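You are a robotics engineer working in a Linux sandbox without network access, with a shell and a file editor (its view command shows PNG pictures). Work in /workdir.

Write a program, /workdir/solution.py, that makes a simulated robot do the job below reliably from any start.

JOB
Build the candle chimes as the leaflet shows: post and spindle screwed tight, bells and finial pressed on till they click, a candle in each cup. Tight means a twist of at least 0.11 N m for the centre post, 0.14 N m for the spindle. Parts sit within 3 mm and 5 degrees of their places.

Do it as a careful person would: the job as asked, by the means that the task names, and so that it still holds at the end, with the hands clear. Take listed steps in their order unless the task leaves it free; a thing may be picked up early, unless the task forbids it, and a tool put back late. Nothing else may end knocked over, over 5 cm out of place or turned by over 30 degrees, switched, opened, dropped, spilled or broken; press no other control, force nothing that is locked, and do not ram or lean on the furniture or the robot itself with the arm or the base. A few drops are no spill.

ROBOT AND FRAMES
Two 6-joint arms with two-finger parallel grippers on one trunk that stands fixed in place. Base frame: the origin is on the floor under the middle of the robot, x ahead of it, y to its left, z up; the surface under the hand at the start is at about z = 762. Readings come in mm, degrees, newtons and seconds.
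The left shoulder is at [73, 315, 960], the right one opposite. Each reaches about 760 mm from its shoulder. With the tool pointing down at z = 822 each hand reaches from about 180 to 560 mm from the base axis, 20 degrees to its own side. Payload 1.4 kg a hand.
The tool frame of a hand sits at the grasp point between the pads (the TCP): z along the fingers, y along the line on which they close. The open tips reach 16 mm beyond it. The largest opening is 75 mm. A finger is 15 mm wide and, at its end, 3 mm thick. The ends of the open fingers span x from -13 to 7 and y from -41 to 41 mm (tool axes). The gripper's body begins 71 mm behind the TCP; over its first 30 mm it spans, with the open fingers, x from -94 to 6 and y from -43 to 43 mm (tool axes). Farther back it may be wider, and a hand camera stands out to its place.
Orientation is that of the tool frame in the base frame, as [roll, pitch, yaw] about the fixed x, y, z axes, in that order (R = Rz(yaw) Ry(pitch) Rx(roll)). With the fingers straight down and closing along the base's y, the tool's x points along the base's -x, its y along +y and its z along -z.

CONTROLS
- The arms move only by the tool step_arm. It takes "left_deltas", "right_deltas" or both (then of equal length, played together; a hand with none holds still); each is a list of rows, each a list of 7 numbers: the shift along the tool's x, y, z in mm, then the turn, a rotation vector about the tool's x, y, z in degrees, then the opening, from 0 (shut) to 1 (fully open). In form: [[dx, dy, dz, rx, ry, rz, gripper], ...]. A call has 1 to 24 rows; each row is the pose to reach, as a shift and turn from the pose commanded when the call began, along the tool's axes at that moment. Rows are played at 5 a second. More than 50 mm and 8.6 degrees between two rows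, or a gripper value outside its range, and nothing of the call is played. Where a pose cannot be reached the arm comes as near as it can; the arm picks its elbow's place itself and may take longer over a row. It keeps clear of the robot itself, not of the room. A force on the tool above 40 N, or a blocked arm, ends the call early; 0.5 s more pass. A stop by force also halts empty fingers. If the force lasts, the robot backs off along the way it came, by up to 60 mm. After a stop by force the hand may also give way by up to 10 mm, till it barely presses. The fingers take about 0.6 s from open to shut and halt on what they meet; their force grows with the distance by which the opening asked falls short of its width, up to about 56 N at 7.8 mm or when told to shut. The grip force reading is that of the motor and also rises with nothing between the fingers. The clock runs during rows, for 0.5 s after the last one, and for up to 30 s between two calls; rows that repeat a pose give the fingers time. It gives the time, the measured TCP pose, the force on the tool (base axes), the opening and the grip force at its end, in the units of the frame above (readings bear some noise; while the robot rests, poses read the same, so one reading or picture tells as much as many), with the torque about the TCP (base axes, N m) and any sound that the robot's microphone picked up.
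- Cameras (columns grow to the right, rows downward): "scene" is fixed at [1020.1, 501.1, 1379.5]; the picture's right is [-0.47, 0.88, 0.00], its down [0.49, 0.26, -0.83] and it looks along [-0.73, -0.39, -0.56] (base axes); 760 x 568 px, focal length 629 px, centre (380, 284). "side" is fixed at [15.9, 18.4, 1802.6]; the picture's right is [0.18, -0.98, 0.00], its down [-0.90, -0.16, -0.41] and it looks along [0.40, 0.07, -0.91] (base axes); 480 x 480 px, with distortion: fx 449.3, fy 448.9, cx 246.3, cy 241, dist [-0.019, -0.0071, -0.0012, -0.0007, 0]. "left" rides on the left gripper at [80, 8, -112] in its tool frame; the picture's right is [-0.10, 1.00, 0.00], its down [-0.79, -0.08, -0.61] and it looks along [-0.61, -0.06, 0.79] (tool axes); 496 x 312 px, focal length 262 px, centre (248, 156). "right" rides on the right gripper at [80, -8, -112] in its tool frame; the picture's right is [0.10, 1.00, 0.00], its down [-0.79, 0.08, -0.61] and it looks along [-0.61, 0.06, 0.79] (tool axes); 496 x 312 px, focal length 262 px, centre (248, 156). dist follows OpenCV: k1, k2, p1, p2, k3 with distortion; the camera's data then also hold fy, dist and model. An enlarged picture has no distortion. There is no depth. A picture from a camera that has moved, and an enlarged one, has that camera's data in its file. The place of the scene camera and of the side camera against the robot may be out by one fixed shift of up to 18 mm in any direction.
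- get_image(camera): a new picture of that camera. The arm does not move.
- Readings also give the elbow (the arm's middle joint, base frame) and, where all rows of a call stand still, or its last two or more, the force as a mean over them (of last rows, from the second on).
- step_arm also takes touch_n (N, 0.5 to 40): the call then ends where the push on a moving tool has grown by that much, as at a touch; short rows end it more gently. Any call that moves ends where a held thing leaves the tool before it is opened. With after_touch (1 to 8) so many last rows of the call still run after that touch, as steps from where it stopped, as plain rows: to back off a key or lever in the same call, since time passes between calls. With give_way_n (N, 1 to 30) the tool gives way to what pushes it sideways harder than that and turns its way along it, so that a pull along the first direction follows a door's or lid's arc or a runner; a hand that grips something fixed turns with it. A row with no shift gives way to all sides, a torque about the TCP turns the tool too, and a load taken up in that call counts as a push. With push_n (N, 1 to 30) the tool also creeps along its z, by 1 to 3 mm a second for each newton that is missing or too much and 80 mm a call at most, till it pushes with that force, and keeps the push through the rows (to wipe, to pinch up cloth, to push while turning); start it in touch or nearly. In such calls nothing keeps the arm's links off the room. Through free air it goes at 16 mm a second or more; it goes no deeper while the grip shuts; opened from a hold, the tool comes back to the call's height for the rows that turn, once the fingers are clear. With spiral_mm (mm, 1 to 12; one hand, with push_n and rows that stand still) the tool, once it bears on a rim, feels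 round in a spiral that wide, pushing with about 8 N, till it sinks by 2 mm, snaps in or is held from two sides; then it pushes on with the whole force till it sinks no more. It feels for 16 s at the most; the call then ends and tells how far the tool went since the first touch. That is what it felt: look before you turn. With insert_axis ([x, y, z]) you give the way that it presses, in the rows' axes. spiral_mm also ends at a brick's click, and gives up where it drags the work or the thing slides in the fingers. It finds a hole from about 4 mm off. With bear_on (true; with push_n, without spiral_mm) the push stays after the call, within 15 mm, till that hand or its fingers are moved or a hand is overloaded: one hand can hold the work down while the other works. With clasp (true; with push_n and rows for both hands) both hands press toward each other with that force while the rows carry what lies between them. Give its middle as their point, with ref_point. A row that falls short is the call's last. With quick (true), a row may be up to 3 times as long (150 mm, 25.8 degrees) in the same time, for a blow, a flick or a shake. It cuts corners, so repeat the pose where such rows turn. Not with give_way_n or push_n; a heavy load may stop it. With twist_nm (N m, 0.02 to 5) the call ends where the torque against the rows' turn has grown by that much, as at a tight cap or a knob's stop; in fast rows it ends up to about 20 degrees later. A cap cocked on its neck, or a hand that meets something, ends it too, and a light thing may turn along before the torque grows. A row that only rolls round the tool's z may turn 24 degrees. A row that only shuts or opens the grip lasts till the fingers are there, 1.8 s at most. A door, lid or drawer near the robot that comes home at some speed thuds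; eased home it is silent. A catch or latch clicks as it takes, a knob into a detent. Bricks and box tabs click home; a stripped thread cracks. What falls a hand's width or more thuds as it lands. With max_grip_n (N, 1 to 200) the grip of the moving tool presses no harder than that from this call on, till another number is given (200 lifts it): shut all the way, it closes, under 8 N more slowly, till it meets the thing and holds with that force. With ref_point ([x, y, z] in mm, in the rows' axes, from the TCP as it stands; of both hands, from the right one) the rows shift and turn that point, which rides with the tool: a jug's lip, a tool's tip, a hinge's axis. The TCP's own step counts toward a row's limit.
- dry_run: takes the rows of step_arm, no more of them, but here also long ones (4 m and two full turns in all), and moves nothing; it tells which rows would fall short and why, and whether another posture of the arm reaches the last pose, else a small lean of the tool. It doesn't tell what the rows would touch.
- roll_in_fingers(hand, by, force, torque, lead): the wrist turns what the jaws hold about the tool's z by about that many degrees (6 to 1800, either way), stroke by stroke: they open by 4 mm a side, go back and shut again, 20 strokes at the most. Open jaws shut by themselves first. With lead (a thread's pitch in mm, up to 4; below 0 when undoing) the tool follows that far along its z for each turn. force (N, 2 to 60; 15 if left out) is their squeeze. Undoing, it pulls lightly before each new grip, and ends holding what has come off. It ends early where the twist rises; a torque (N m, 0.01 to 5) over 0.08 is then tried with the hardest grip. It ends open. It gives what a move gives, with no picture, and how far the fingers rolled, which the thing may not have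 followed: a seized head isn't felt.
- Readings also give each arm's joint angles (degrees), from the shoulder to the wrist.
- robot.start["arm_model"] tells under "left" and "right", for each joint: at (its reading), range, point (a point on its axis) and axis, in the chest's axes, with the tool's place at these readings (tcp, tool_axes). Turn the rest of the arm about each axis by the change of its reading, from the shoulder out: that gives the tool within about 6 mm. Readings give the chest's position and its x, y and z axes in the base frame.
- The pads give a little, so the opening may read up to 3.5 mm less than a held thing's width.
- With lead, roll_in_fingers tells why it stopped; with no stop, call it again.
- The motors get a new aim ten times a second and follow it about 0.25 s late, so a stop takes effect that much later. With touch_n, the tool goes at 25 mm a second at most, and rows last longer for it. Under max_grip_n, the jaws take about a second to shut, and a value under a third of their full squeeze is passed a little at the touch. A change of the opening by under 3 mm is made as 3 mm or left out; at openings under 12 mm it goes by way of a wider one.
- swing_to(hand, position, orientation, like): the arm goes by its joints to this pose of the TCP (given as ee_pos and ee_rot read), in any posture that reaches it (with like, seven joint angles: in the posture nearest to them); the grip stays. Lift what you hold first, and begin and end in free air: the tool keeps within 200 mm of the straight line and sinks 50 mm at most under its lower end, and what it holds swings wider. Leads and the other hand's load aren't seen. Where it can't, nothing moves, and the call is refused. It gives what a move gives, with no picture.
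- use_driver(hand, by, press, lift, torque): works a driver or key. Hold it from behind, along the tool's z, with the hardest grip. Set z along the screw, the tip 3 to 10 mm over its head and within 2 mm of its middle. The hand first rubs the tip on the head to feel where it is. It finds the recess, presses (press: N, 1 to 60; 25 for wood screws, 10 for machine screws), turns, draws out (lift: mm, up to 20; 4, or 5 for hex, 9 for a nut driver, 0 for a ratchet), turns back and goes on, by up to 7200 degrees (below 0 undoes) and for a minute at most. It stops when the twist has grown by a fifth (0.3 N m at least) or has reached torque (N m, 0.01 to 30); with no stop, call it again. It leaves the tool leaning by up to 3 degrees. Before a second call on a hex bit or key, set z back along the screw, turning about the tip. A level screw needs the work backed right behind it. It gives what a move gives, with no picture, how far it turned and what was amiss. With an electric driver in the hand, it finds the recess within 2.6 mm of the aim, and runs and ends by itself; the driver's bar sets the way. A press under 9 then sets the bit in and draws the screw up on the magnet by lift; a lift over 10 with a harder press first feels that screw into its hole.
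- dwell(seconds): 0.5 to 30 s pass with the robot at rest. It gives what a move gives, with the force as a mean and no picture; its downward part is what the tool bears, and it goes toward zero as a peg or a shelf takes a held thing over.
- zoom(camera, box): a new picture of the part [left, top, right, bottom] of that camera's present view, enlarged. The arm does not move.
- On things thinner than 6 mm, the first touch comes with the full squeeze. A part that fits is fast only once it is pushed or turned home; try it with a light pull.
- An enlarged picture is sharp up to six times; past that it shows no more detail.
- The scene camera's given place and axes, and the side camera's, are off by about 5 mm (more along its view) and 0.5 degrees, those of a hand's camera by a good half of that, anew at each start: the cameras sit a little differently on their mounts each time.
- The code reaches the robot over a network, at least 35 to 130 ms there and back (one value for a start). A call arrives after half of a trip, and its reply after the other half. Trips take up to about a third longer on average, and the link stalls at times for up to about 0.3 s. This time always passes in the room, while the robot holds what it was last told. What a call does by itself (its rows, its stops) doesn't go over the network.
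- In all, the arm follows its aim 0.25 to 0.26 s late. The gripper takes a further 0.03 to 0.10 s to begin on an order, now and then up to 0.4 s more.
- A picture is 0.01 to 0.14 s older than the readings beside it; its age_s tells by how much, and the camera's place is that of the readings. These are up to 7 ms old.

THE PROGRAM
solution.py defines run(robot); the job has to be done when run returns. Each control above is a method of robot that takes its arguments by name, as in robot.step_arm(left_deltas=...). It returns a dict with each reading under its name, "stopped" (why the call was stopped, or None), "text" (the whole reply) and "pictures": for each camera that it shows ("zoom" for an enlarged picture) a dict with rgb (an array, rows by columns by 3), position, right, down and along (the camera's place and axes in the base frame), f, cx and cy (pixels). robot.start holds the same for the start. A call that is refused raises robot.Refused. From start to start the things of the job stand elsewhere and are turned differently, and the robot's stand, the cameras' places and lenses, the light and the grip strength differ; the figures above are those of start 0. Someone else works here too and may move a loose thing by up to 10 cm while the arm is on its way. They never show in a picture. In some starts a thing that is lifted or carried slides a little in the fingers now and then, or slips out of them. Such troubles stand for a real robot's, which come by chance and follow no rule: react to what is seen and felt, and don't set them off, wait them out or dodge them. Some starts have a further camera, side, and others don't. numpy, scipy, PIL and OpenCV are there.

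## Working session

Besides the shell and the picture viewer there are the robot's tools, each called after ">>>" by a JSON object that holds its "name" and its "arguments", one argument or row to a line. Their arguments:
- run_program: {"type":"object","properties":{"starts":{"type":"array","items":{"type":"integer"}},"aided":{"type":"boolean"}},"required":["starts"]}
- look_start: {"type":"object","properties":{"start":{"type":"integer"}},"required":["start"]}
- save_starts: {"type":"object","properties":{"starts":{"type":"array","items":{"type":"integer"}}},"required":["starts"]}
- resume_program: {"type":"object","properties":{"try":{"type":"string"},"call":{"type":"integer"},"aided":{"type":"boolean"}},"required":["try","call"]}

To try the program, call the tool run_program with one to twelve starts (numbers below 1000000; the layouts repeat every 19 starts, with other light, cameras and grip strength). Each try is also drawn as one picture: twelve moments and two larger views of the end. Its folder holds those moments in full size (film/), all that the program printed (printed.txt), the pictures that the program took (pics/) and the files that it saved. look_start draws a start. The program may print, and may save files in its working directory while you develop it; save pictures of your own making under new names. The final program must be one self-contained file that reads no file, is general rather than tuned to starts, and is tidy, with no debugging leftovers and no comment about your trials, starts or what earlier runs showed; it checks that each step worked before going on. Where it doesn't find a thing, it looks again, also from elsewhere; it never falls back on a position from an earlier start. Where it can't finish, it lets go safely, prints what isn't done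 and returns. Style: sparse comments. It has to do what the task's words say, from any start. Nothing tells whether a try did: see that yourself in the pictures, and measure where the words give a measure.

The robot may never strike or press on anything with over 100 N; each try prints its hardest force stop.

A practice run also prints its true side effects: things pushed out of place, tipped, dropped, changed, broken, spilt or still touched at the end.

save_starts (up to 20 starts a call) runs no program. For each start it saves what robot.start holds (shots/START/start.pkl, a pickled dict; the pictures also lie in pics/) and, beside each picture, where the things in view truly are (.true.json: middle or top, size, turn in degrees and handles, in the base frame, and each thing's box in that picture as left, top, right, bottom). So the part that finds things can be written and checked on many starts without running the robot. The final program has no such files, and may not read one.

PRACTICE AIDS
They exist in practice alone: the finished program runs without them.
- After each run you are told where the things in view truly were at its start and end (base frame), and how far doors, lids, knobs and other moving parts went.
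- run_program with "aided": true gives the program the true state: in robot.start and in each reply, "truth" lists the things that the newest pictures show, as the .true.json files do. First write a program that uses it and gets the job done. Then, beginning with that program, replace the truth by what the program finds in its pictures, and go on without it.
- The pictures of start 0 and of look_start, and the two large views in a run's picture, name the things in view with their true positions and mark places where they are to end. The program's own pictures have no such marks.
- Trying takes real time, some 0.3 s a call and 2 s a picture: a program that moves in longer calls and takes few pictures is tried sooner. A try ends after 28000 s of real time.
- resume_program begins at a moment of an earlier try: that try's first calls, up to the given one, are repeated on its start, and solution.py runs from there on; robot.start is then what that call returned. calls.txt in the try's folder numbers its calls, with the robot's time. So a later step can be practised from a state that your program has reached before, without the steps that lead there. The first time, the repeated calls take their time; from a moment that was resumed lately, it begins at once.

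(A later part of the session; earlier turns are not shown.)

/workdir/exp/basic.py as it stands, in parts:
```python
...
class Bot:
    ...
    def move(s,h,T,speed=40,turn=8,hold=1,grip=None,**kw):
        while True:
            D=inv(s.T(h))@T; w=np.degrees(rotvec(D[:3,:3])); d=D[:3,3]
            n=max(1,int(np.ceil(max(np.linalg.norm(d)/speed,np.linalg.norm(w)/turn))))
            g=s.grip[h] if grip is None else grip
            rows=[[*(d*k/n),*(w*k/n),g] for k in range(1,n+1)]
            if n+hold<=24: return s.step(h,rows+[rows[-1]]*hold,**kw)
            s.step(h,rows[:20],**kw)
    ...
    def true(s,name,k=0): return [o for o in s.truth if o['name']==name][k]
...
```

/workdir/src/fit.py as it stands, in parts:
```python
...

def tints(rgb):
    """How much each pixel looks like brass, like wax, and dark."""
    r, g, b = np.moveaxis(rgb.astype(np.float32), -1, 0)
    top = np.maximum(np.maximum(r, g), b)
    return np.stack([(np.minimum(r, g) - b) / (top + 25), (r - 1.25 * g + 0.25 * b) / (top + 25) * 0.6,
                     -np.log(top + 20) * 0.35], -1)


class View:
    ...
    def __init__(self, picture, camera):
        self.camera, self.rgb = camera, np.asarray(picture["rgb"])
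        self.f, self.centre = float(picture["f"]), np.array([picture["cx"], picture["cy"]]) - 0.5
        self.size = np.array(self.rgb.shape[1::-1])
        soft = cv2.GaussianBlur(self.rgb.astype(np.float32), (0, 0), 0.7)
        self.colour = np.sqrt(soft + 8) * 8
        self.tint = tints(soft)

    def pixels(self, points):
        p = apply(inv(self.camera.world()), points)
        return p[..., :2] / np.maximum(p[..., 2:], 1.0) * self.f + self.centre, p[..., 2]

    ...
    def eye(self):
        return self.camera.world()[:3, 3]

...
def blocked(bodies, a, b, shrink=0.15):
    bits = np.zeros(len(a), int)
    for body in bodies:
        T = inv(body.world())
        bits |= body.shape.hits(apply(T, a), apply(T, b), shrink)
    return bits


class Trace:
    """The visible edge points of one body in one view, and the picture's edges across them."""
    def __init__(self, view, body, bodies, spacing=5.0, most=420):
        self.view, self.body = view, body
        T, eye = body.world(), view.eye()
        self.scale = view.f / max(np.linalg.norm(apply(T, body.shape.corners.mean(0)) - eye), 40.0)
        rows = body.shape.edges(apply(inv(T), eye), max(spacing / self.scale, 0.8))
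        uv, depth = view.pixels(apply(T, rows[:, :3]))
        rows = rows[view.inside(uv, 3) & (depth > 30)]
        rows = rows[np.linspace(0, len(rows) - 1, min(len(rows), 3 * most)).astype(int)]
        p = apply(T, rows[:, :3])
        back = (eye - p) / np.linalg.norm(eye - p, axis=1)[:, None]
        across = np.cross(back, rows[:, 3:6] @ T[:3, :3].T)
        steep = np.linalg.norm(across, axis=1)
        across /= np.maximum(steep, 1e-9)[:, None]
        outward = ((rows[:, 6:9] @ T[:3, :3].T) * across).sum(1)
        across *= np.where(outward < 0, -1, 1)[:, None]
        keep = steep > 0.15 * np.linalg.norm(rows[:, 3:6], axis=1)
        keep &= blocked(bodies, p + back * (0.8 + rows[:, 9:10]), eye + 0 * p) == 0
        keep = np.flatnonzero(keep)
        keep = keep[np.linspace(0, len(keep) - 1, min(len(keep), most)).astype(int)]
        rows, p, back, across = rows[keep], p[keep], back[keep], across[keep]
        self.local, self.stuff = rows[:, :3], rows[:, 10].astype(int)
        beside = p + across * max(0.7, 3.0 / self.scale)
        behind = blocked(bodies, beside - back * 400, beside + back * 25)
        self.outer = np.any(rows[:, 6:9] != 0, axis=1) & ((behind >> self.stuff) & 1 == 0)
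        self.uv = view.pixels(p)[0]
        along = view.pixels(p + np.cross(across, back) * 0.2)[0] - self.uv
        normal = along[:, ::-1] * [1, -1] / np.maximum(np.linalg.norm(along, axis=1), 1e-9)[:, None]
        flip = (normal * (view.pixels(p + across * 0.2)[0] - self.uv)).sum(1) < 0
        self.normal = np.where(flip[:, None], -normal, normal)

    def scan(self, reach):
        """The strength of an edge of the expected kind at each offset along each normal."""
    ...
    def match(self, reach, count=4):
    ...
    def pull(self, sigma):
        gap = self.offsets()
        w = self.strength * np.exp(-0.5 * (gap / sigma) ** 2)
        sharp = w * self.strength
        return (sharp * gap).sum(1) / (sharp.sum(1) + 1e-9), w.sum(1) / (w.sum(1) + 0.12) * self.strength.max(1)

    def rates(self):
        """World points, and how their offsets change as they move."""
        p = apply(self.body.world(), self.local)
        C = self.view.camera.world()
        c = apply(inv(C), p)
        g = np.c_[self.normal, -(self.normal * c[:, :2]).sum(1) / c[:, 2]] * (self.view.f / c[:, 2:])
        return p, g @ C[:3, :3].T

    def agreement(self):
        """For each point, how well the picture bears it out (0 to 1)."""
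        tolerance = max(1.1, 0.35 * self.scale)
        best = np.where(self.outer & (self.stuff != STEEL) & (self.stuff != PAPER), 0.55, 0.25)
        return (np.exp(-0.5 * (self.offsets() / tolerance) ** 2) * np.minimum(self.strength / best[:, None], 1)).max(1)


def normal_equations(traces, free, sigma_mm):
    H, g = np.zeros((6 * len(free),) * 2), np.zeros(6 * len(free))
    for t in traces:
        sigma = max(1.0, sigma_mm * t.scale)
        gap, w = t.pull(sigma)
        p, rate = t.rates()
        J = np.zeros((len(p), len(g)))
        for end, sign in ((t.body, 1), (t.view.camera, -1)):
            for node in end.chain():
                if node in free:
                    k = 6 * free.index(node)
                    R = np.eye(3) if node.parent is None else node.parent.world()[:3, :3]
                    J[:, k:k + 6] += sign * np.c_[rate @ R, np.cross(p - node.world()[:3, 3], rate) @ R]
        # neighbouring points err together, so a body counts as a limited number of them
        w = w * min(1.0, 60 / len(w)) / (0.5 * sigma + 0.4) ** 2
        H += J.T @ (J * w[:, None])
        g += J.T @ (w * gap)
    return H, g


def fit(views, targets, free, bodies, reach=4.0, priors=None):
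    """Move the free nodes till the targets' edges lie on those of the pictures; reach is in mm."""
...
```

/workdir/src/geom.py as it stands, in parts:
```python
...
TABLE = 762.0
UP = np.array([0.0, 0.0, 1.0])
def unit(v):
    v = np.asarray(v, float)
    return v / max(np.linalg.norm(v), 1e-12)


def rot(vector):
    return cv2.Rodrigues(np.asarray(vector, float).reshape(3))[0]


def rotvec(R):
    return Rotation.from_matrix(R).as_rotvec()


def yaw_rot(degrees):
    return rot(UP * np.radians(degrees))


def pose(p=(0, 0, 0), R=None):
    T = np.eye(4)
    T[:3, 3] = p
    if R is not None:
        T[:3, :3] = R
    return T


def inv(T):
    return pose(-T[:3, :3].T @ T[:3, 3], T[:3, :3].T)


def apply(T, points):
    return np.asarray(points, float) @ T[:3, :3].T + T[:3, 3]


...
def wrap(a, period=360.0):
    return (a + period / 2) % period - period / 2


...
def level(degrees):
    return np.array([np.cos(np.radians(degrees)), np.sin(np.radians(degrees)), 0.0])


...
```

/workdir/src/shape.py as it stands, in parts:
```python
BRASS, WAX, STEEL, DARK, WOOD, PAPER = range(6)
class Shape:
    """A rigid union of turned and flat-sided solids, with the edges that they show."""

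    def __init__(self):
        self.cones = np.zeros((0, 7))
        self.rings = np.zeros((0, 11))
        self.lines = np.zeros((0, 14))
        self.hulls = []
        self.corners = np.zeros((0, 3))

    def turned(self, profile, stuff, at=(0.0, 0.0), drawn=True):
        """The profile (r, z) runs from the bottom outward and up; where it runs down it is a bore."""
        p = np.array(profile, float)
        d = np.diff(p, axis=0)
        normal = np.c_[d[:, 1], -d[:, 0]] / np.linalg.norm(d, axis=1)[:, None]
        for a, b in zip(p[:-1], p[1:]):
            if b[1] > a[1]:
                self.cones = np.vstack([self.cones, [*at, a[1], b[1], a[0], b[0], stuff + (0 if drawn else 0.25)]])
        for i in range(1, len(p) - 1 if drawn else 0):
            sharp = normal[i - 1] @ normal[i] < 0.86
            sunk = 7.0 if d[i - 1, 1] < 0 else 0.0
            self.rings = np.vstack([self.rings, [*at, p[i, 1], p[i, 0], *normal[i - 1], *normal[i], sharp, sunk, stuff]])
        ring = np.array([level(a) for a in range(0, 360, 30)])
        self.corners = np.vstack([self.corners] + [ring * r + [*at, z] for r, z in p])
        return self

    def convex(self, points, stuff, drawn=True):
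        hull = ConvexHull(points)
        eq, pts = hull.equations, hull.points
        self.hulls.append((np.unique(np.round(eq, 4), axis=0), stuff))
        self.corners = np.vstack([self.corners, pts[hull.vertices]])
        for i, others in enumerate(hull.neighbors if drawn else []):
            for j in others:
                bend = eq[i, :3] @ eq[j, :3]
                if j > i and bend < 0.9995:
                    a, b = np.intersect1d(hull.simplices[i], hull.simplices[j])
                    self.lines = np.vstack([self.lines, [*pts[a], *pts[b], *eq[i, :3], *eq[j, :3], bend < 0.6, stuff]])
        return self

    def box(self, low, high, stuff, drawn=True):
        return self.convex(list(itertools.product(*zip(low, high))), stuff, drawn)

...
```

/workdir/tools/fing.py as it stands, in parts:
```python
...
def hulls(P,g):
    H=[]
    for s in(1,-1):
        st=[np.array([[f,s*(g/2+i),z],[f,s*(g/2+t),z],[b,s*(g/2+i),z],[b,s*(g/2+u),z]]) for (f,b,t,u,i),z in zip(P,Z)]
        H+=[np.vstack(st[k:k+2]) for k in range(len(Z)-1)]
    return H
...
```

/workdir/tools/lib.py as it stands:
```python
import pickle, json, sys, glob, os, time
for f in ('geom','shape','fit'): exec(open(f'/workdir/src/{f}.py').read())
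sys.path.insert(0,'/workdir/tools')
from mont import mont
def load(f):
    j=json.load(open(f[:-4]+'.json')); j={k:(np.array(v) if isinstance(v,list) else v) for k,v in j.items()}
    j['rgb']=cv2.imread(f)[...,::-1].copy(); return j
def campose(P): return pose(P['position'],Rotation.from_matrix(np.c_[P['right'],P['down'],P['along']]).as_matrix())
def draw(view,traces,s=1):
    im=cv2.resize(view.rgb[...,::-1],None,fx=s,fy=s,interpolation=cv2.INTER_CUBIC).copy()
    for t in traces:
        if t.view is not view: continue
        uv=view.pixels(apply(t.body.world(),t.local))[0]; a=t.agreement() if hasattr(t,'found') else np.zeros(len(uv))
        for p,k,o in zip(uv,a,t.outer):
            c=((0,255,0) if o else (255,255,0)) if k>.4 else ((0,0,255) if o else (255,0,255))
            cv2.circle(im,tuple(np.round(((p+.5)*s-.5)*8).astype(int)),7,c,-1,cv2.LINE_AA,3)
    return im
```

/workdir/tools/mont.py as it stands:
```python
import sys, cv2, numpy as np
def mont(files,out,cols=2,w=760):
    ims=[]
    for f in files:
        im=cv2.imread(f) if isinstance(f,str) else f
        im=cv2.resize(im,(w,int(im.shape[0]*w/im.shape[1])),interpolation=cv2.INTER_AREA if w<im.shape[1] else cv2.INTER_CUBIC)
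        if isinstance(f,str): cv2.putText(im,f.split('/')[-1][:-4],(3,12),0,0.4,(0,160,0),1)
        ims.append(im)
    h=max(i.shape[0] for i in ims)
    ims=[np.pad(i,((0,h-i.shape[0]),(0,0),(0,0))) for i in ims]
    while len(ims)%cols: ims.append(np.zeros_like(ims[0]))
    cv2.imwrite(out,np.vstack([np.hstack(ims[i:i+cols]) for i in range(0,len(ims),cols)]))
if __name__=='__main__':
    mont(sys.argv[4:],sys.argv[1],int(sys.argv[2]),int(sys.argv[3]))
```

```bash
cd /workdir; df -h . | tail -1; cp -r src src_old; python3 - <<'E'
s=open('src/geom.py').read()
s=s.replace('''def pose(p=''','''def skew(v):
    return np.array([[0, -v[2], v[1]], [v[2], 0, -v[0]], [-v[1], v[0], 0]])


def angle_about(axis, a, b):
    return np.arctan2(np.cross(a, b) @ axis, a @ b - (a @ axis) * (b @ axis))


def pose(p=''',1)
s+='''

def gap(A, B):
    """The distance (mm) and the angle (degrees) between two poses."""
    return np.linalg.norm(A[:3, 3] - B[:3, 3]), np.degrees(np.linalg.norm(rotvec(A[:3, :3].T @ B[:3, :3])))


def blend(A, B, t):
    return pose(A[:3, 3] + t * (B[:3, 3] - A[:3, 3]), rot(t * rotvec(B[:3, :3] @ A[:3, :3].T)) @ A[:3, :3])


def turned_about(T, point, vector):
    R = rot(vector)
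    return pose(point - R @ point, R) @ T


def tilt(T):
    return float(np.degrees(np.arccos(np.clip(T[2, 2], -1, 1))))
'''
open('src/geom.py','w').write(s)
s=open('src/shape.py').read()
s=s.replace('''    def __init__(self):
        self.cones''','''    def __init__(self, grain=5.0):
        self.grain = grain
        self.cloud = np.zeros((0, 3))
        self.cones''')
s=s.replace('''        ring = np.array([level(a) for a in range(0, 360, 30)])
''','''        for a, b in zip(p[:-1], p[1:]):
            for r, z in np.linspace(a, b, int(np.linalg.norm(b - a) / self.grain) + 2):
                around = np.linspace(0, 360, int(2 * np.pi * r / self.grain) + 3, endpoint=False)
                self.scatter([level(t) * r + [*at, z] for t in around])
        ring = np.array([level(a) for a in range(0, 360, 30)])
''')
s=s.replace('''        self.corners = np.vstack([self.corners, pts[hull.vertices]])
''','''        self.corners = np.vstack([self.corners, pts[hull.vertices]])
        for triangle in pts[hull.simplices]:
            n = int(np.ptp(triangle, axis=0).max() / self.grain * 1.3) + 1
            self.scatter(np.array([(i, j, n - i - j) for i in range(n + 1) for j in range(n + 1 - i)]) @ triangle / n)
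''')
s=s.replace('''    def box(self''','''    def scatter(self, points):
        cloud = np.vstack([self.cloud, points])
        self.cloud = cloud[np.unique(np.round(cloud / self.grain * 1.6), axis=0, return_index=True)[1]]

    def distance(self, points):
        """A lower bound of the distance from the flat-sided solids to the nearest point."""
        low, high = self.corners.min(0), self.corners.max(0)
        points = points[np.all((points > low - 45) & (points < high + 45), axis=1)]
        if not len(points):
            return 45.0
        return min(45.0, *((points @ planes[:, :3].T + planes[:, 3]).max(1).min() for planes, _ in self.hulls))

    def box(self''')
s=s.replace("self.hulls.append((np.unique(np.round(eq, 4), axis=0), stuff))","""bounds = np.vstack([np.c_[np.eye(3), -pts.max(0)], np.c_[-np.eye(3), pts.min(0)]])
        self.hulls.append((np.unique(np.round(np.vstack([eq, bounds]), 4), axis=0), stuff))""")
open('src/shape.py','w').write(s)
E
cat > src/parts.py <<'E'
CUP_RADIUS, PEG_RADIUS, STRIKER_RADIUS = 55.4, 58.2, 35.0


def octagon(corner, z):
    return [level(22.5 + 45 * k) * corner + UP * z for k in range(8)]


def make_shapes():
    """Each part stands on z = 0 with its axis along z."""
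    base = Shape(7).turned([(0, 1.5), (78, 1.5), (78, 7.3), (74, 9.3), (18, 9.3), (12, 21.6), (2.9, 21.6), (2.9, 32.2),
                            (2, 33.2), (0, 33.2)], BRASS)
    for k in range(4):
        base.turned([(12, 9.3), (10.4, 9.3), (10.4, 27.5), (8.6, 27.5), (6.8, 25.3), (6.8, 9.3)], BRASS,
                    level(45 + 90 * k)[:2] * CUP_RADIUS)
    post = Shape().turned([(0, 0), (12, 0), (12, 3), (8, 14), (5.8, 14), (5.8, 68.4)], BRASS)
    post.convex(octagon(6.2, 67.4) + octagon(10.4, 71.4) + octagon(10.4, 95) + octagon(6.4, 101.2), BRASS)
    post.turned([(6, 101.2), (8, 115.2), (2.9, 115.2), (2.9, 136), (2, 137), (0, 137)], BRASS)
    arm = Shape(4).turned([(0, 0), (9, 0), (9, 11.8), (3.4, 11.8), (3.4, 0)], BRASS)
    for s in (1, -1):
        arm.box((s * 8.4, -6.6, 0), (s * 66, 6.6, 3.7), BRASS)
        arm.turned([(6, 3.7), (4.3, 3.7), (4.3, 16), (2.3, 16), (2.3, 24.4), (1.3, 26.4), (0, 26.4)], BRASS,
                   (s * PEG_RADIUS, 0))
    wheel = Shape().turned([(0, 50), (8, 50), (8, 78.2), (2.5, 78.2), (2.5, 87), (1.3, 89), (0, 89)], BRASS)
    vane = np.array([(x, s * y, z) for x, y in ((7, 1.5), (54.5, 16.2), (62.2, 15.2), (64.2, 11.2))
                     for s in (1, -1) for z in (-0.5, 0.5)]) @ rot([np.radians(25), 0, 0]).T
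    for k in range(9):
        wheel.convex(vane @ yaw_rot(40 * k).T + UP * 52, BRASS)
    for k in range(3):
        wheel.turned([(0, 0), (2, 0), (3.6, 3), (3.6, 5.5), (1, 9), (1, 51)], BRASS, level(120 * k)[:2] * STRIKER_RADIUS)
    spindle = Shape(4).convex(octagon(11.3, 0) + octagon(11.3, 16), BRASS).turned([(9.9, 16), (2.5, 21)], BRASS)
    spindle.turned([(2, 21), (2, 75.8), (0.3, 80)], STEEL)
    finial = Shape(4).turned([(0, 0), (8, 0), (8, 12.2), (9.5, 18.2), (8.6, 24), (6.3, 30), (3.5, 36), (0.3, 41.8)], BRASS)
    bell = Shape().turned([(0, 0), (17, 0), (16.2, 4), (13.6, 9), (11.2, 13), (7, 15.8), (7, 27), (4, 30), (0, 30)], STEEL)
    candle = Shape().turned([(0, 0), (6.1, 0), (6.1, 84), (4.5, 91), (1.5, 94.4), (0, 94.4)], WAX)
    candle.scatter([UP * 100])
    rack = Shape(9).box((-95, -23.5, 0), (95, 23.5, 26), WOOD)
    leaflet = Shape(14).convex([(x, y, z) for x in (-210, 210) for y, z in ((-96, 0), (-93, 0), (54, 265), (57, 264))], PAPER)
    leaflet.convex([(x, y, z) for x in (-200, 200) for y, z in ((-90, 0), (96, 0), (10, 175))], PAPER, drawn=False)
    return dict(base=base, post=post, arm=arm, wheel=wheel, spindle=spindle, finial=finial, bell=bell, candle=candle,
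                rack=rack, leaflet=leaflet)


def make_finger(side):
    """Sections along z: front x, back x, inner y, outer y at the front and at the back."""
    sections = [[(front, side * inner, z), (front, side * t1, z), (back, side * inner, z), (back, side * t2, z)]
                for z, front, back, inner, t1, t2 in ((14.3, 5.9, -6.7, 0, 2.5, 2.6), (-13.4, 6.9, -29.4, 0, 6.6, 9),
                                                      (-37, 7, -57, 0, 16.5, 17), (-47, 7, -101, 0, 20.7, 21),
                                                      (-64, 7, -101, 0, 26, 22))]
    finger = Shape(9)
    for k in range(4):
        finger.convex(sections[k] + sections[k + 1], DARK, drawn=k < 2)
    finger.lines = finger.lines[~np.isclose(finger.lines[:, 2], finger.lines[:, 5]) | (finger.lines[:, 2] > 0)]
    finger.lines[:, 12] = 0
    return finger


def make_palm(camera_y):
    palm = Shape(14).box((-94, -52, -90), (7, 52, -65), DARK, False).box((-78, -34, -200), (-12, 34, -90), DARK, False)
    return palm.box((-12, -8, -134), (80, 8, -116), DARK, False).box(
        (72, camera_y - 16, -142), (104, camera_y + 16, -104), DARK, False)


def make_link(a, b, across, width):
    along = unit(b - a)
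    ends = (a - along * width, b + along * width)
    return Shape(22).convex([p + (across * s + np.cross(along, across) * t) * width
                             for p in ends for s in (1, -1) for t in (1, -1)], DARK, False)
E
cat > src/belief.py <<'E'
class Node:
    """A pose relative to its parent. Its six errors are a shift (mm) and a turn (rad) in the parent's axes."""

    def __init__(self, T, parent=None, shape=None, name=""):
        self.T, self.parent, self.shape, self.name, self.slot = T.copy(), parent, shape, name, None

    def world(self):
        return self.T if self.parent is None else self.parent.world() @ self.T

    def chain(self):
        return [self] + ([] if self.parent is None else self.parent.chain())

    def middle(self):
        return apply(self.world(), (self.shape.corners.min(0) + self.shape.corners.max(0)) / 2)

    def nudge(self, x):
        self.T = pose(self.T[:3, 3] + x[:3], rot(x[3:]) @ self.T[:3, :3])

    def twists(self):
        """How each error moves the node: velocity at the origin and turn, in base axes."""
        R = np.eye(3) if self.parent is None else self.parent.world()[:3, :3]
        return np.block([[R, skew(self.world()[:3, 3]) @ R], [0 * R, R]])


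def doubt(shift, turn):
    return np.diag(np.r_[np.ones(3) * shift, np.radians(np.ones(3) * turn)] ** 2)


def at_frame(T):
    """Turns a twist in base axes into the shift and turn of the frame T, in its own axes."""
    R = T[:3, :3].T
    return np.block([[R, -R @ skew(T[:3, 3])], [0 * R, R]])


class Belief:
    """One Gaussian over the poses of the cameras, the arms and the parts."""

    def __init__(self):
        self.nodes, self.P = [], np.zeros((0, 0))

    def add(self, node, cov):
        node.slot = slice(len(self.P), len(self.P) + 6)
        self.nodes.append(node)
        self.P = np.pad(self.P, (0, 6))
        self.P[node.slot, node.slot] = cov
        return node

    def save(self):
        return self.P.copy(), [dict(vars(n)) for n in self.nodes]

    def restore(self, saved):
        self.P = saved[0].copy()
        for node, state in zip(self.nodes, saved[1]):
            vars(node).update(state)

    def relative(self, a, b=None):
        """How all errors move a against b."""
        M = np.zeros((6, len(self.P)))
        for end, sign in ((a, 1), (b, -1)):
            for node in end.chain() if end else []:
                if node.slot is not None:
                    M[:, node.slot] += sign * node.twists()
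        return M

    def spread(self, a, b, T):
        M = at_frame(T) @ self.relative(a, b)
        return M @ self.P @ M.T

    def shift(self, x):
        for node in self.nodes:
            if x[node.slot].any():
                node.nudge(x[node.slot])

    def measure(self, M, error, sigma):
        K = self.P @ M.T @ np.linalg.inv(M @ self.P @ M.T + np.diag(np.square(sigma)))
        self.shift(K @ error)
        self.P = self.P - K @ M @ self.P
        self.P = (self.P + self.P.T) / 2

    def loosen(self, node, cov, T=None):
        """Add doubt, given at the frame T (the node's own if left out)."""
        A = np.linalg.inv(at_frame(node.world() if T is None else T) @ node.twists())
        self.P[node.slot, node.slot] += A @ cov @ A.T

    def fade(self, node, keep, cov):
        self.P[node.slot] *= keep
        self.P[:, node.slot] *= keep
        self.P[node.slot, node.slot] += (1 - keep ** 2) * cov

    def put(self, node, T, cov, parent=None):
        node.T, node.parent = T.copy(), parent
        self.fade(node, 0.0, cov)

    def hand_over(self, node, parent):
        M, T = self.relative(node, parent), node.world()
        node.T, node.parent = T if parent is None else inv(parent.world()) @ T, parent
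        F = np.eye(len(self.P))
        F[node.slot] = np.linalg.solve(node.twists(), M)
        self.P = F @ self.P @ F.T

    def tie(self, node, other, T, sigma):
        """Take it as measured that the node is at T in the other's frame, in those of T's axes that have a sigma."""
        sigma = np.array(sigma, float) * np.r_[1, 1, 1, np.radians([1, 1, 1])]
        aim = T if other is None else other.world() @ T
        off = inv(aim) @ node.world()
        rows = np.isfinite(sigma)
        error = -np.r_[off[:3, 3], rotvec(off[:3, :3])]
        frame = pose(node.world()[:3, 3], aim[:3, :3])
        self.measure((at_frame(frame) @ self.relative(node, other))[rows], error[rows], sigma[rows])
E
python3 - <<'E'
s=open('/workdir/src_old/fit.py').read()
a=s.index('def tints'); b=s.index('def normal_equations')
s=s[a:b]
s=s.replace('''        self.camera, self.rgb = camera, np.asarray(picture["rgb"])
        self.f, self.centre = float(picture["f"]), np.array([picture["cx"], picture["cy"]]) - 0.5
        self.size = np.array(self.rgb.shape[1::-1])
''','''        self.camera, self.rgb = camera, np.asarray(picture["rgb"])
        self.f, self.centre = float(picture["f"]), np.array([picture["cx"], picture["cy"]]) - 0.5
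        self.size = np.array(self.rgb.shape[1::-1])
''')
s=s.replace("keep &= blocked(bodies, p + back * (0.8 + rows[:, 9:10]), eye + 0 * p) == 0","keep &= blocked(bodies, p + back * (0.8 + rows[:, 9:10]), eye - back * 24) == 0")
s=s.replace('''    def rates(self):
        """World points, and how their offsets change as they move."""''','''    def rates(self):
        """How the offsets change with a twist of the body."""''')
s=s.replace("        return p, g @ C[:3, :3].T\n","        rate = g @ C[:3, :3].T\n        return np.c_[rate, np.cross(p, rate)]\n")
s=s.rstrip()+'''

    def support(self):
        w = np.where(self.outer, 1.0, 0.35)
        return float(self.agreement() @ w / w.sum())

    def evidence(self, sigma_mm):
        """Normal equations for the body's twist, allowing for blurred edges and a model that is slightly off."""
        sigma = max(1.0, sigma_mm * self.scale)
        offset, w = self.pull(sigma)
        w = w * min(1.0, 60 / len(w)) / (0.5 * sigma + 0.4) ** 2
        J = np.c_[self.rates(), self.outer]
        H, g = J.T @ (J * w[:, None]), J.T @ (w * offset)
        size = np.ptp(self.local, axis=0).max() + 5
        A = np.linalg.inv(at_frame(pose(apply(self.body.world(), self.local.mean(0)))))
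        slack = np.zeros((7, 7))
        slack[:6, :6], slack[6, 6] = A @ doubt(0.15, 18 / size) @ A.T, 0.3 + (0.15 * self.scale) ** 2
        K = np.linalg.inv(np.eye(7) + H @ slack)
        return (K @ H)[:6, :6], (K @ g)[:6]


def slide(belief, trace, cov):
    """Search for the shift in the picture that lays the edges best, and take it as a rough measurement."""
    view, body = trace.view, trace.body
    reach = int(np.clip(3.2 * np.sqrt(np.linalg.eigvalsh(cov)[1]), 6, 150))
    stride = max(1, reach // 24)
    grid = np.arange(-(reach // stride), reach // stride + 1) * stride
    shifts = np.stack(np.meshgrid(grid, grid), -1).reshape(-1, 2)
    span = int(reach * 1.42) + 1
    strength = maximum_filter1d(trace.scan(span)[1], 2 * max(stride, int(0.5 * trace.scale)) + 1, axis=1)
    w = np.where(trace.outer, 1.0, 0.35)
    score = strength[np.arange(len(w))[None], np.round(shifts @ trace.normal.T).astype(int) + span] @ w / w.sum()
    score -= 0.008 * ((shifts @ np.linalg.inv(cov + np.eye(2) * 4)) * shifts).sum(1)
    belief.measure(pixel_rates(belief, view, body, trace.local.mean(0)), shifts[score.argmax()],
                   np.full(2, stride + 0.8 * trace.scale))


def pixel_rates(belief, view, body, local):
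    p, C = apply(body.world(), local), view.camera.world()
    x, y, z = apply(inv(C), p)
    rate = np.array([[1, 0, -x / z], [0, 1, -y / z]]) * view.f / z @ C[:3, :3].T
    return np.c_[rate, np.cross(p, rate)] @ belief.relative(body, view.camera)


def register(belief, view, body, bodies):
    """Fit a body to a picture and update the belief. Gives the last trace, or None if too little is in view."""
    trace = Trace(view, body, bodies, most=220)
    if len(trace.uv) < 14:
        return None
    M = pixel_rates(belief, view, body, trace.local.mean(0))
    cov = M @ belief.P @ M.T
    if np.trace(cov) > (1.2 * trace.scale) ** 2:
        slide(belief, trace, cov)
    J = trace.rates() @ belief.relative(body, view.camera)
    reach = np.sqrt(np.percentile(((J @ belief.P) * J).sum(1), 90)) / trace.scale
    x = np.zeros(len(belief.P))
    for sigma in [s for s in (6.0, 3.5, 2.0, 1.2) if s < 1.5 * reach] + [0.7, 0.4, 0.25]:
        trace = Trace(view, body, bodies)
        if len(trace.uv) < 10:
            return None
        trace.match(int(np.clip(2.8 * sigma * trace.scale, 5, 70)))
        M = belief.relative(body, view.camera)
        PM = belief.P @ M.T
        for _ in range(3):
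            H, g = trace.evidence(sigma)
            gain = PM @ np.linalg.inv(np.eye(6) + H @ M @ PM)
            step = gain @ (g + H @ M @ x) - x
            belief.shift(step)
            x += step
    belief.P = belief.P - gain @ H @ PM.T
    belief.P = (belief.P + belief.P.T) / 2
    trace.surprise = float(np.sqrt(max(0.0, M @ x @ np.linalg.solve(M @ PM + np.eye(6) * 1e-12, M @ x))))
    return trace
'''
open('/workdir/src/sight.py','w').write(s)
E
rm src/fit.py; sed -i "s#/workdir/src/#/workdir/src_old/#" tools/lib.py
cat > src/arm.py <<'E'
class Linkage:
    """Six joints: a yaw, three parallel pitches, and a wrist yaw whose axis meets that of the roll."""

    def __init__(self, model):
        real = [0, 1, 3, 4, 5, 6]
        self.at, self.limits = np.radians(np.array(model["at"])[real]), np.radians(np.array(model["range"])[real])
        self.origin = np.array(model["point"][0], float)
        self.points = np.array(model["point"])[real] - self.origin
        self.axes = np.array([unit(a) for a in np.array(model["axis"])[real]])
        self.home = pose(np.array(model["tcp"]) - self.origin,
                         Rotation.from_matrix(np.array(model["tool_axes"]).T).as_matrix())
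        self.wrist = self.points[5] + self.axes[5] * ((self.points[4] - self.points[5]) @ self.axes[5])

    def frames(self, q):
        """How each link has moved from its place in the model."""
        T, out = np.eye(4), []
        for point, axis, turn in zip(self.points, self.axes, q - self.at):
            R = rot(axis * turn)
            T = T @ pose(point - R @ point, R)
            out.append(T)
        return out

    def forward(self, q):
        return self.frames(q)[-1] @ self.home

    def inverse(self, T):
        p, a = self.points, self.axes
        D = T @ inv(self.home)
        yaw = angle_about(a[0], p[1], apply(D, self.wrist))
        D = pose(R=rot(-a[0] * yaw)) @ D
        roll_axis = D[:3, :3] @ a[5]
        wrist_axis = unit(np.cross(a[1], roll_axis)) * np.sign(np.cross(a[1], a[5]) @ a[4])
        pitch = angle_about(a[1], a[4], wrist_axis)
        aim = apply(D, self.wrist) + rot(a[1] * pitch) @ (p[3] - self.wrist) - p[1]
        upper, fore = p[2] - p[1], p[3] - p[2]
        cos = (aim @ aim - upper @ upper - fore @ fore) / (2 * np.linalg.norm(upper) * np.linalg.norm(fore))
        if abs(cos) > 1:
            return None
        bent = angle_about(a[1], upper, fore)
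        elbow = np.sign(bent) * np.arccos(cos) - bent
        shoulder = angle_about(a[1], upper + rot(a[1] * elbow) @ fore, aim)
        swing = angle_about(wrist_axis, rot(a[1] * pitch) @ a[5], roll_axis)
        rest = (rot(a[1] * pitch) @ rot(a[4] * swing)).T @ D[:3, :3]
        turns = np.array([yaw, shoulder, elbow, pitch - shoulder - elbow, swing, angle_about(a[5], a[4], rest @ a[4])])
        return wrap(self.at + turns, 2 * np.pi)

    def slack(self, q):
        """Degrees left to the nearest joint limit, or to a stretched elbow or wrist."""
        limits = np.degrees(self.limits)
        low = np.maximum(limits[:, 0], [-150, -80, 14, -90, 22, -120])
        high = np.minimum(limits[:, 1], [150, 120, 168, 90, 158, 120])
        return float(np.minimum(np.degrees(q) - low, high - np.degrees(q)).min())


class Joints(Node):
    """The tool's pose by the joint readings; its six errors are those of the joints."""

    def __init__(self, linkage, parent):
        super().__init__(np.eye(4), parent)
        self.linkage, self.offsets, self.q = linkage, np.zeros(6), linkage.at
        self.nudge(np.zeros(6))

    def nudge(self, x):
        self.offsets = self.offsets + x
        self.links = self.linkage.frames(self.q + self.offsets)
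        self.T = self.links[-1] @ self.linkage.home

    def twists(self):
        frames = [self.parent.world() @ F for F in self.links]
        axes = np.array([F[:3, :3] @ a for F, a in zip(frames, self.linkage.axes)])
        points = np.array([apply(F, p) for F, p in zip(frames, self.linkage.points)])
        return np.vstack([np.cross(points, axes).T, axes.T])


def picture_pose(picture):
    axes = np.c_[picture["right"], picture["down"], picture["along"]]
    return pose(picture["position"], Rotation.from_matrix(axes).as_matrix())


class Arm:
    STROKE = 75.0
    PLAY = doubt(1.3, 0.45)

    def __init__(self, side, start, belief):
        self.name, self.belief, self.held, self.grip = side, belief, None, 1.0
        self.sign = 1 if side == "left" else -1
        self.linkage = Linkage(start["arm_model"][side])
        self.mount = pose(self.linkage.origin + start["chest position"])
        self.shoulder = belief.add(Node(self.mount), doubt(2.5, 0.7))
        self.joints = belief.add(Joints(self.linkage, self.shoulder), np.diag(np.radians([2, 2, 2.5, 3, 3, 3]) ** 2))
        self.hand = belief.add(Node(np.eye(4), self.joints, make_palm(8 * self.sign), side + " hand"), self.PLAY)
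        self.fingers = [Node(np.eye(4), self.hand, make_finger(s), "finger") for s in (1, -1)]
        p, a = self.linkage.points, self.linkage.axes
        motor = p[4] + unit(p[4] - self.linkage.wrist) * 25
        self.links = {k: Node(np.eye(4), self.shoulder, make_link(start, end, a[1], width), "link")
                      for k, start, end, width in ((1, p[1], p[2], 42), (2, p[2], p[3], 46), (3, self.linkage.wrist, motor, 38))}
        self.read(start)
        belief.fade(self.hand, 0.0, self.PLAY)
        self.camera = belief.add(Node(inv(self.reading) @ picture_pose(start["pictures"][side]), self.hand, name=side),
                                 doubt(2.7, 0.35))

    def read(self, reply):
        name = self.name
        self.reading = pose(reply[name + "_ee_pos"], Rotation.from_euler("xyz", reply[name + "_ee_rot"], degrees=True).as_matrix())
        self.opening, self.force = reply[name + "_opening"], np.array(reply[name + "_contact_force"], float)
        self.torque, self.squeeze = np.array(reply[name + "_wrist_torque"], float), reply[name + "_gripper_force"]
        q = self.linkage.inverse(inv(self.mount) @ self.reading)
        if q is None:
            q = np.radians(np.delete(reply[name + "_joint angles"], 2))
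        travel = np.degrees(np.abs(q - self.joints.q))
        self.joints.q = q
        self.joints.nudge(np.zeros(6))
        if travel.max() > 0.15:
            keep = float(np.exp(-0.02 - travel.sum() / 150))
            self.hand.T = blend(np.eye(4), self.hand.T, keep)
            self.belief.fade(self.hand, keep, self.PLAY)
            self.belief.P[self.joints.slot, self.joints.slot] += np.diag(np.radians(0.25) ** 2 * travel / 60)
        for finger, s in zip(self.fingers, (1, -1)):
            finger.T = pose([0, s * self.opening / 2, 0])
        for k, link in self.links.items():
            link.T = self.joints.links[k]

    @property
    def q(self):
        return self.joints.q

    def bodies(self):
        return [self.hand, *self.fingers, *self.links.values()]

    def tool(self, q=None):
        """Where the tool truly is, or would be at the readings q."""
        if q is None:
            return self.hand.world()
        return self.shoulder.T @ self.linkage.forward(q + self.joints.offsets) @ self.hand.T

    def solve(self, T, slack=0.0):
        q = self.linkage.inverse(inv(self.shoulder.T) @ T @ inv(self.hand.T))
        if q is None or self.linkage.slack(q - self.joints.offsets) < slack:
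            return None
        return q - self.joints.offsets

    def clearance(self, q, opening, cloud, load=None):
        """The least distance from the arm, and from a load (a shape and its pose in the hand), to the cloud or table."""
        frames = [self.shoulder.T @ F for F in self.linkage.frames(q + self.joints.offsets)]
        T = frames[-1] @ self.linkage.home @ self.hand.T
        solids = [(finger.shape, T @ pose([0, s * opening / 2, 0])) for finger, s in zip(self.fingers, (1, -1))]
        solids += [(self.hand.shape, T), (self.links[3].shape, frames[3]), (self.links[2].shape, frames[2])]
        if load:
            solids.append((load[0], T @ load[1]))
        return min(min(shape.distance(apply(inv(F), cloud)), apply(F, shape.corners)[:, 2].min() - TABLE)
                   for shape, F in solids)
E
cat > tools/L.py <<'E'
import pickle, json, sys, glob, os, time
ORDER=open('/workdir/order.txt').read().split()
for f in ORDER:
    if os.path.exists(f'/workdir/src/{f}.py'): exec(compile(open(f'/workdir/src/{f}.py').read(),f'/workdir/src/{f}.py','exec'))
np.set_printoptions(suppress=True,linewidth=200,precision=2)
sys.path.insert(0,'/workdir/tools')
from mont import mont
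def start(s): return pickle.load(open(f'/workdir/shots/{s}/start.pkl','rb'))
def truth(s):
    t={}
    for f in glob.glob(f'/workdir/shots/{s}/pics/*.true.json'):
        for o in json.load(open(f))['things']: t[(o['name'],tuple(o['centre']))]=o
    return list(t.values())
def draw(view,traces,s=1):
    im=cv2.resize(view.rgb[...,::-1],None,fx=s,fy=s,interpolation=cv2.INTER_CUBIC).copy()
    for t in traces:
        if t is None or t.view is not view: continue
        uv=view.pixels(apply(t.body.world(),t.local))[0]; a=t.agreement() if hasattr(t,'found') else np.zeros(len(uv))
        for p,k,o in zip(uv,a,t.outer):
            c=((0,255,0) if o else (255,255,0)) if k>.4 else ((0,0,255) if o else (255,0,255))
            cv2.circle(im,tuple(np.round(((p+.5)*s-.5)*8).astype(int)),7,c,-1,cv2.LINE_AA,3)
    return im
E
echo "geom shape parts belief sight arm cell find job" > order.txt
cat > /tmp/t1.py <<'E'
exec(open('/workdir/tools/L.py').read())
t=time.time(); S=make_shapes(); print(time.time()-t,{k:len(v.cloud) for k,v in S.items()})
st=start(0); B=Belief(); t=time.time(); A=[Arm(h,st,B) for h in('left','right')]; print(time.time()-t,[len(b.shape.cloud) for b in A[0].bodies()])
rng=np.random.default_rng(0)
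for a in A:
    print(np.degrees(a.q),gap(a.tool(),a.reading)); e=[]
    for k in range(300):
        q=np.radians(rng.uniform([-80,-20,20,-80,25,-115],[80,100,160,80,155,115])); T=a.linkage.forward(q)
        if apply(T@inv(a.linkage.home),a.linkage.wrist)@(a.linkage.frames(q)[0][:3,:3]@a.linkage.points[1]*[1,1,0])<2000: continue
        q2=a.linkage.inverse(T); e.append([*gap(a.linkage.forward(q2),T),np.degrees(np.abs(q2-q).max())])
    print(len(e),np.max(e,0),np.mean(e,0))
    t=time.time(); [a.solve(a.tool()) for _ in range(100)]; print((time.time()-t)*10,'ms')
    cloud=np.vstack([s.cloud+[300,0,762] for s in S.values()]); t=time.time(); [a.clearance(a.q,75,cloud) for _ in range(100)]; print(len(cloud),(time.time()-t)*10,'ms')
E
export OMP_NUM_THREADS=1 OPENBLAS_NUM_THREADS=1; python3 /tmp/t1.py
```

```text
/dev/vda        252G  2.0G   80G   3% /
0.21536922454833984 {'base': 1333, 'post': 546, 'arm': 798, 'wheel': 2025, 'spindle': 339, 'finial': 208, 'bell': 213, 'candle': 204, 'rack': 802, 'leaflet': 4461}
0.08004355430603027 [890, 480, 480, 716, 599, 235]
[-49.69   2.65 102.04  75.17  90.77 -49.59] (np.float64(0.6211884759692652), np.float64(0.0009316190852896882))
280 [1.31 0.   0.87] [0.76 0.   0.15]
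0.2853560447692871 ms
10929 2.002274990081787 ms
[47.52 24.29 75.11 80.24 89.67 47.32] (np.float64(1.0445769411677606), np.float64(0.0030950299132236625))
285 [1.66 0.01 0.46] [0.99 0.   0.18]
0.2730369567871094 ms
10929 2.0097970962524414 ms
```

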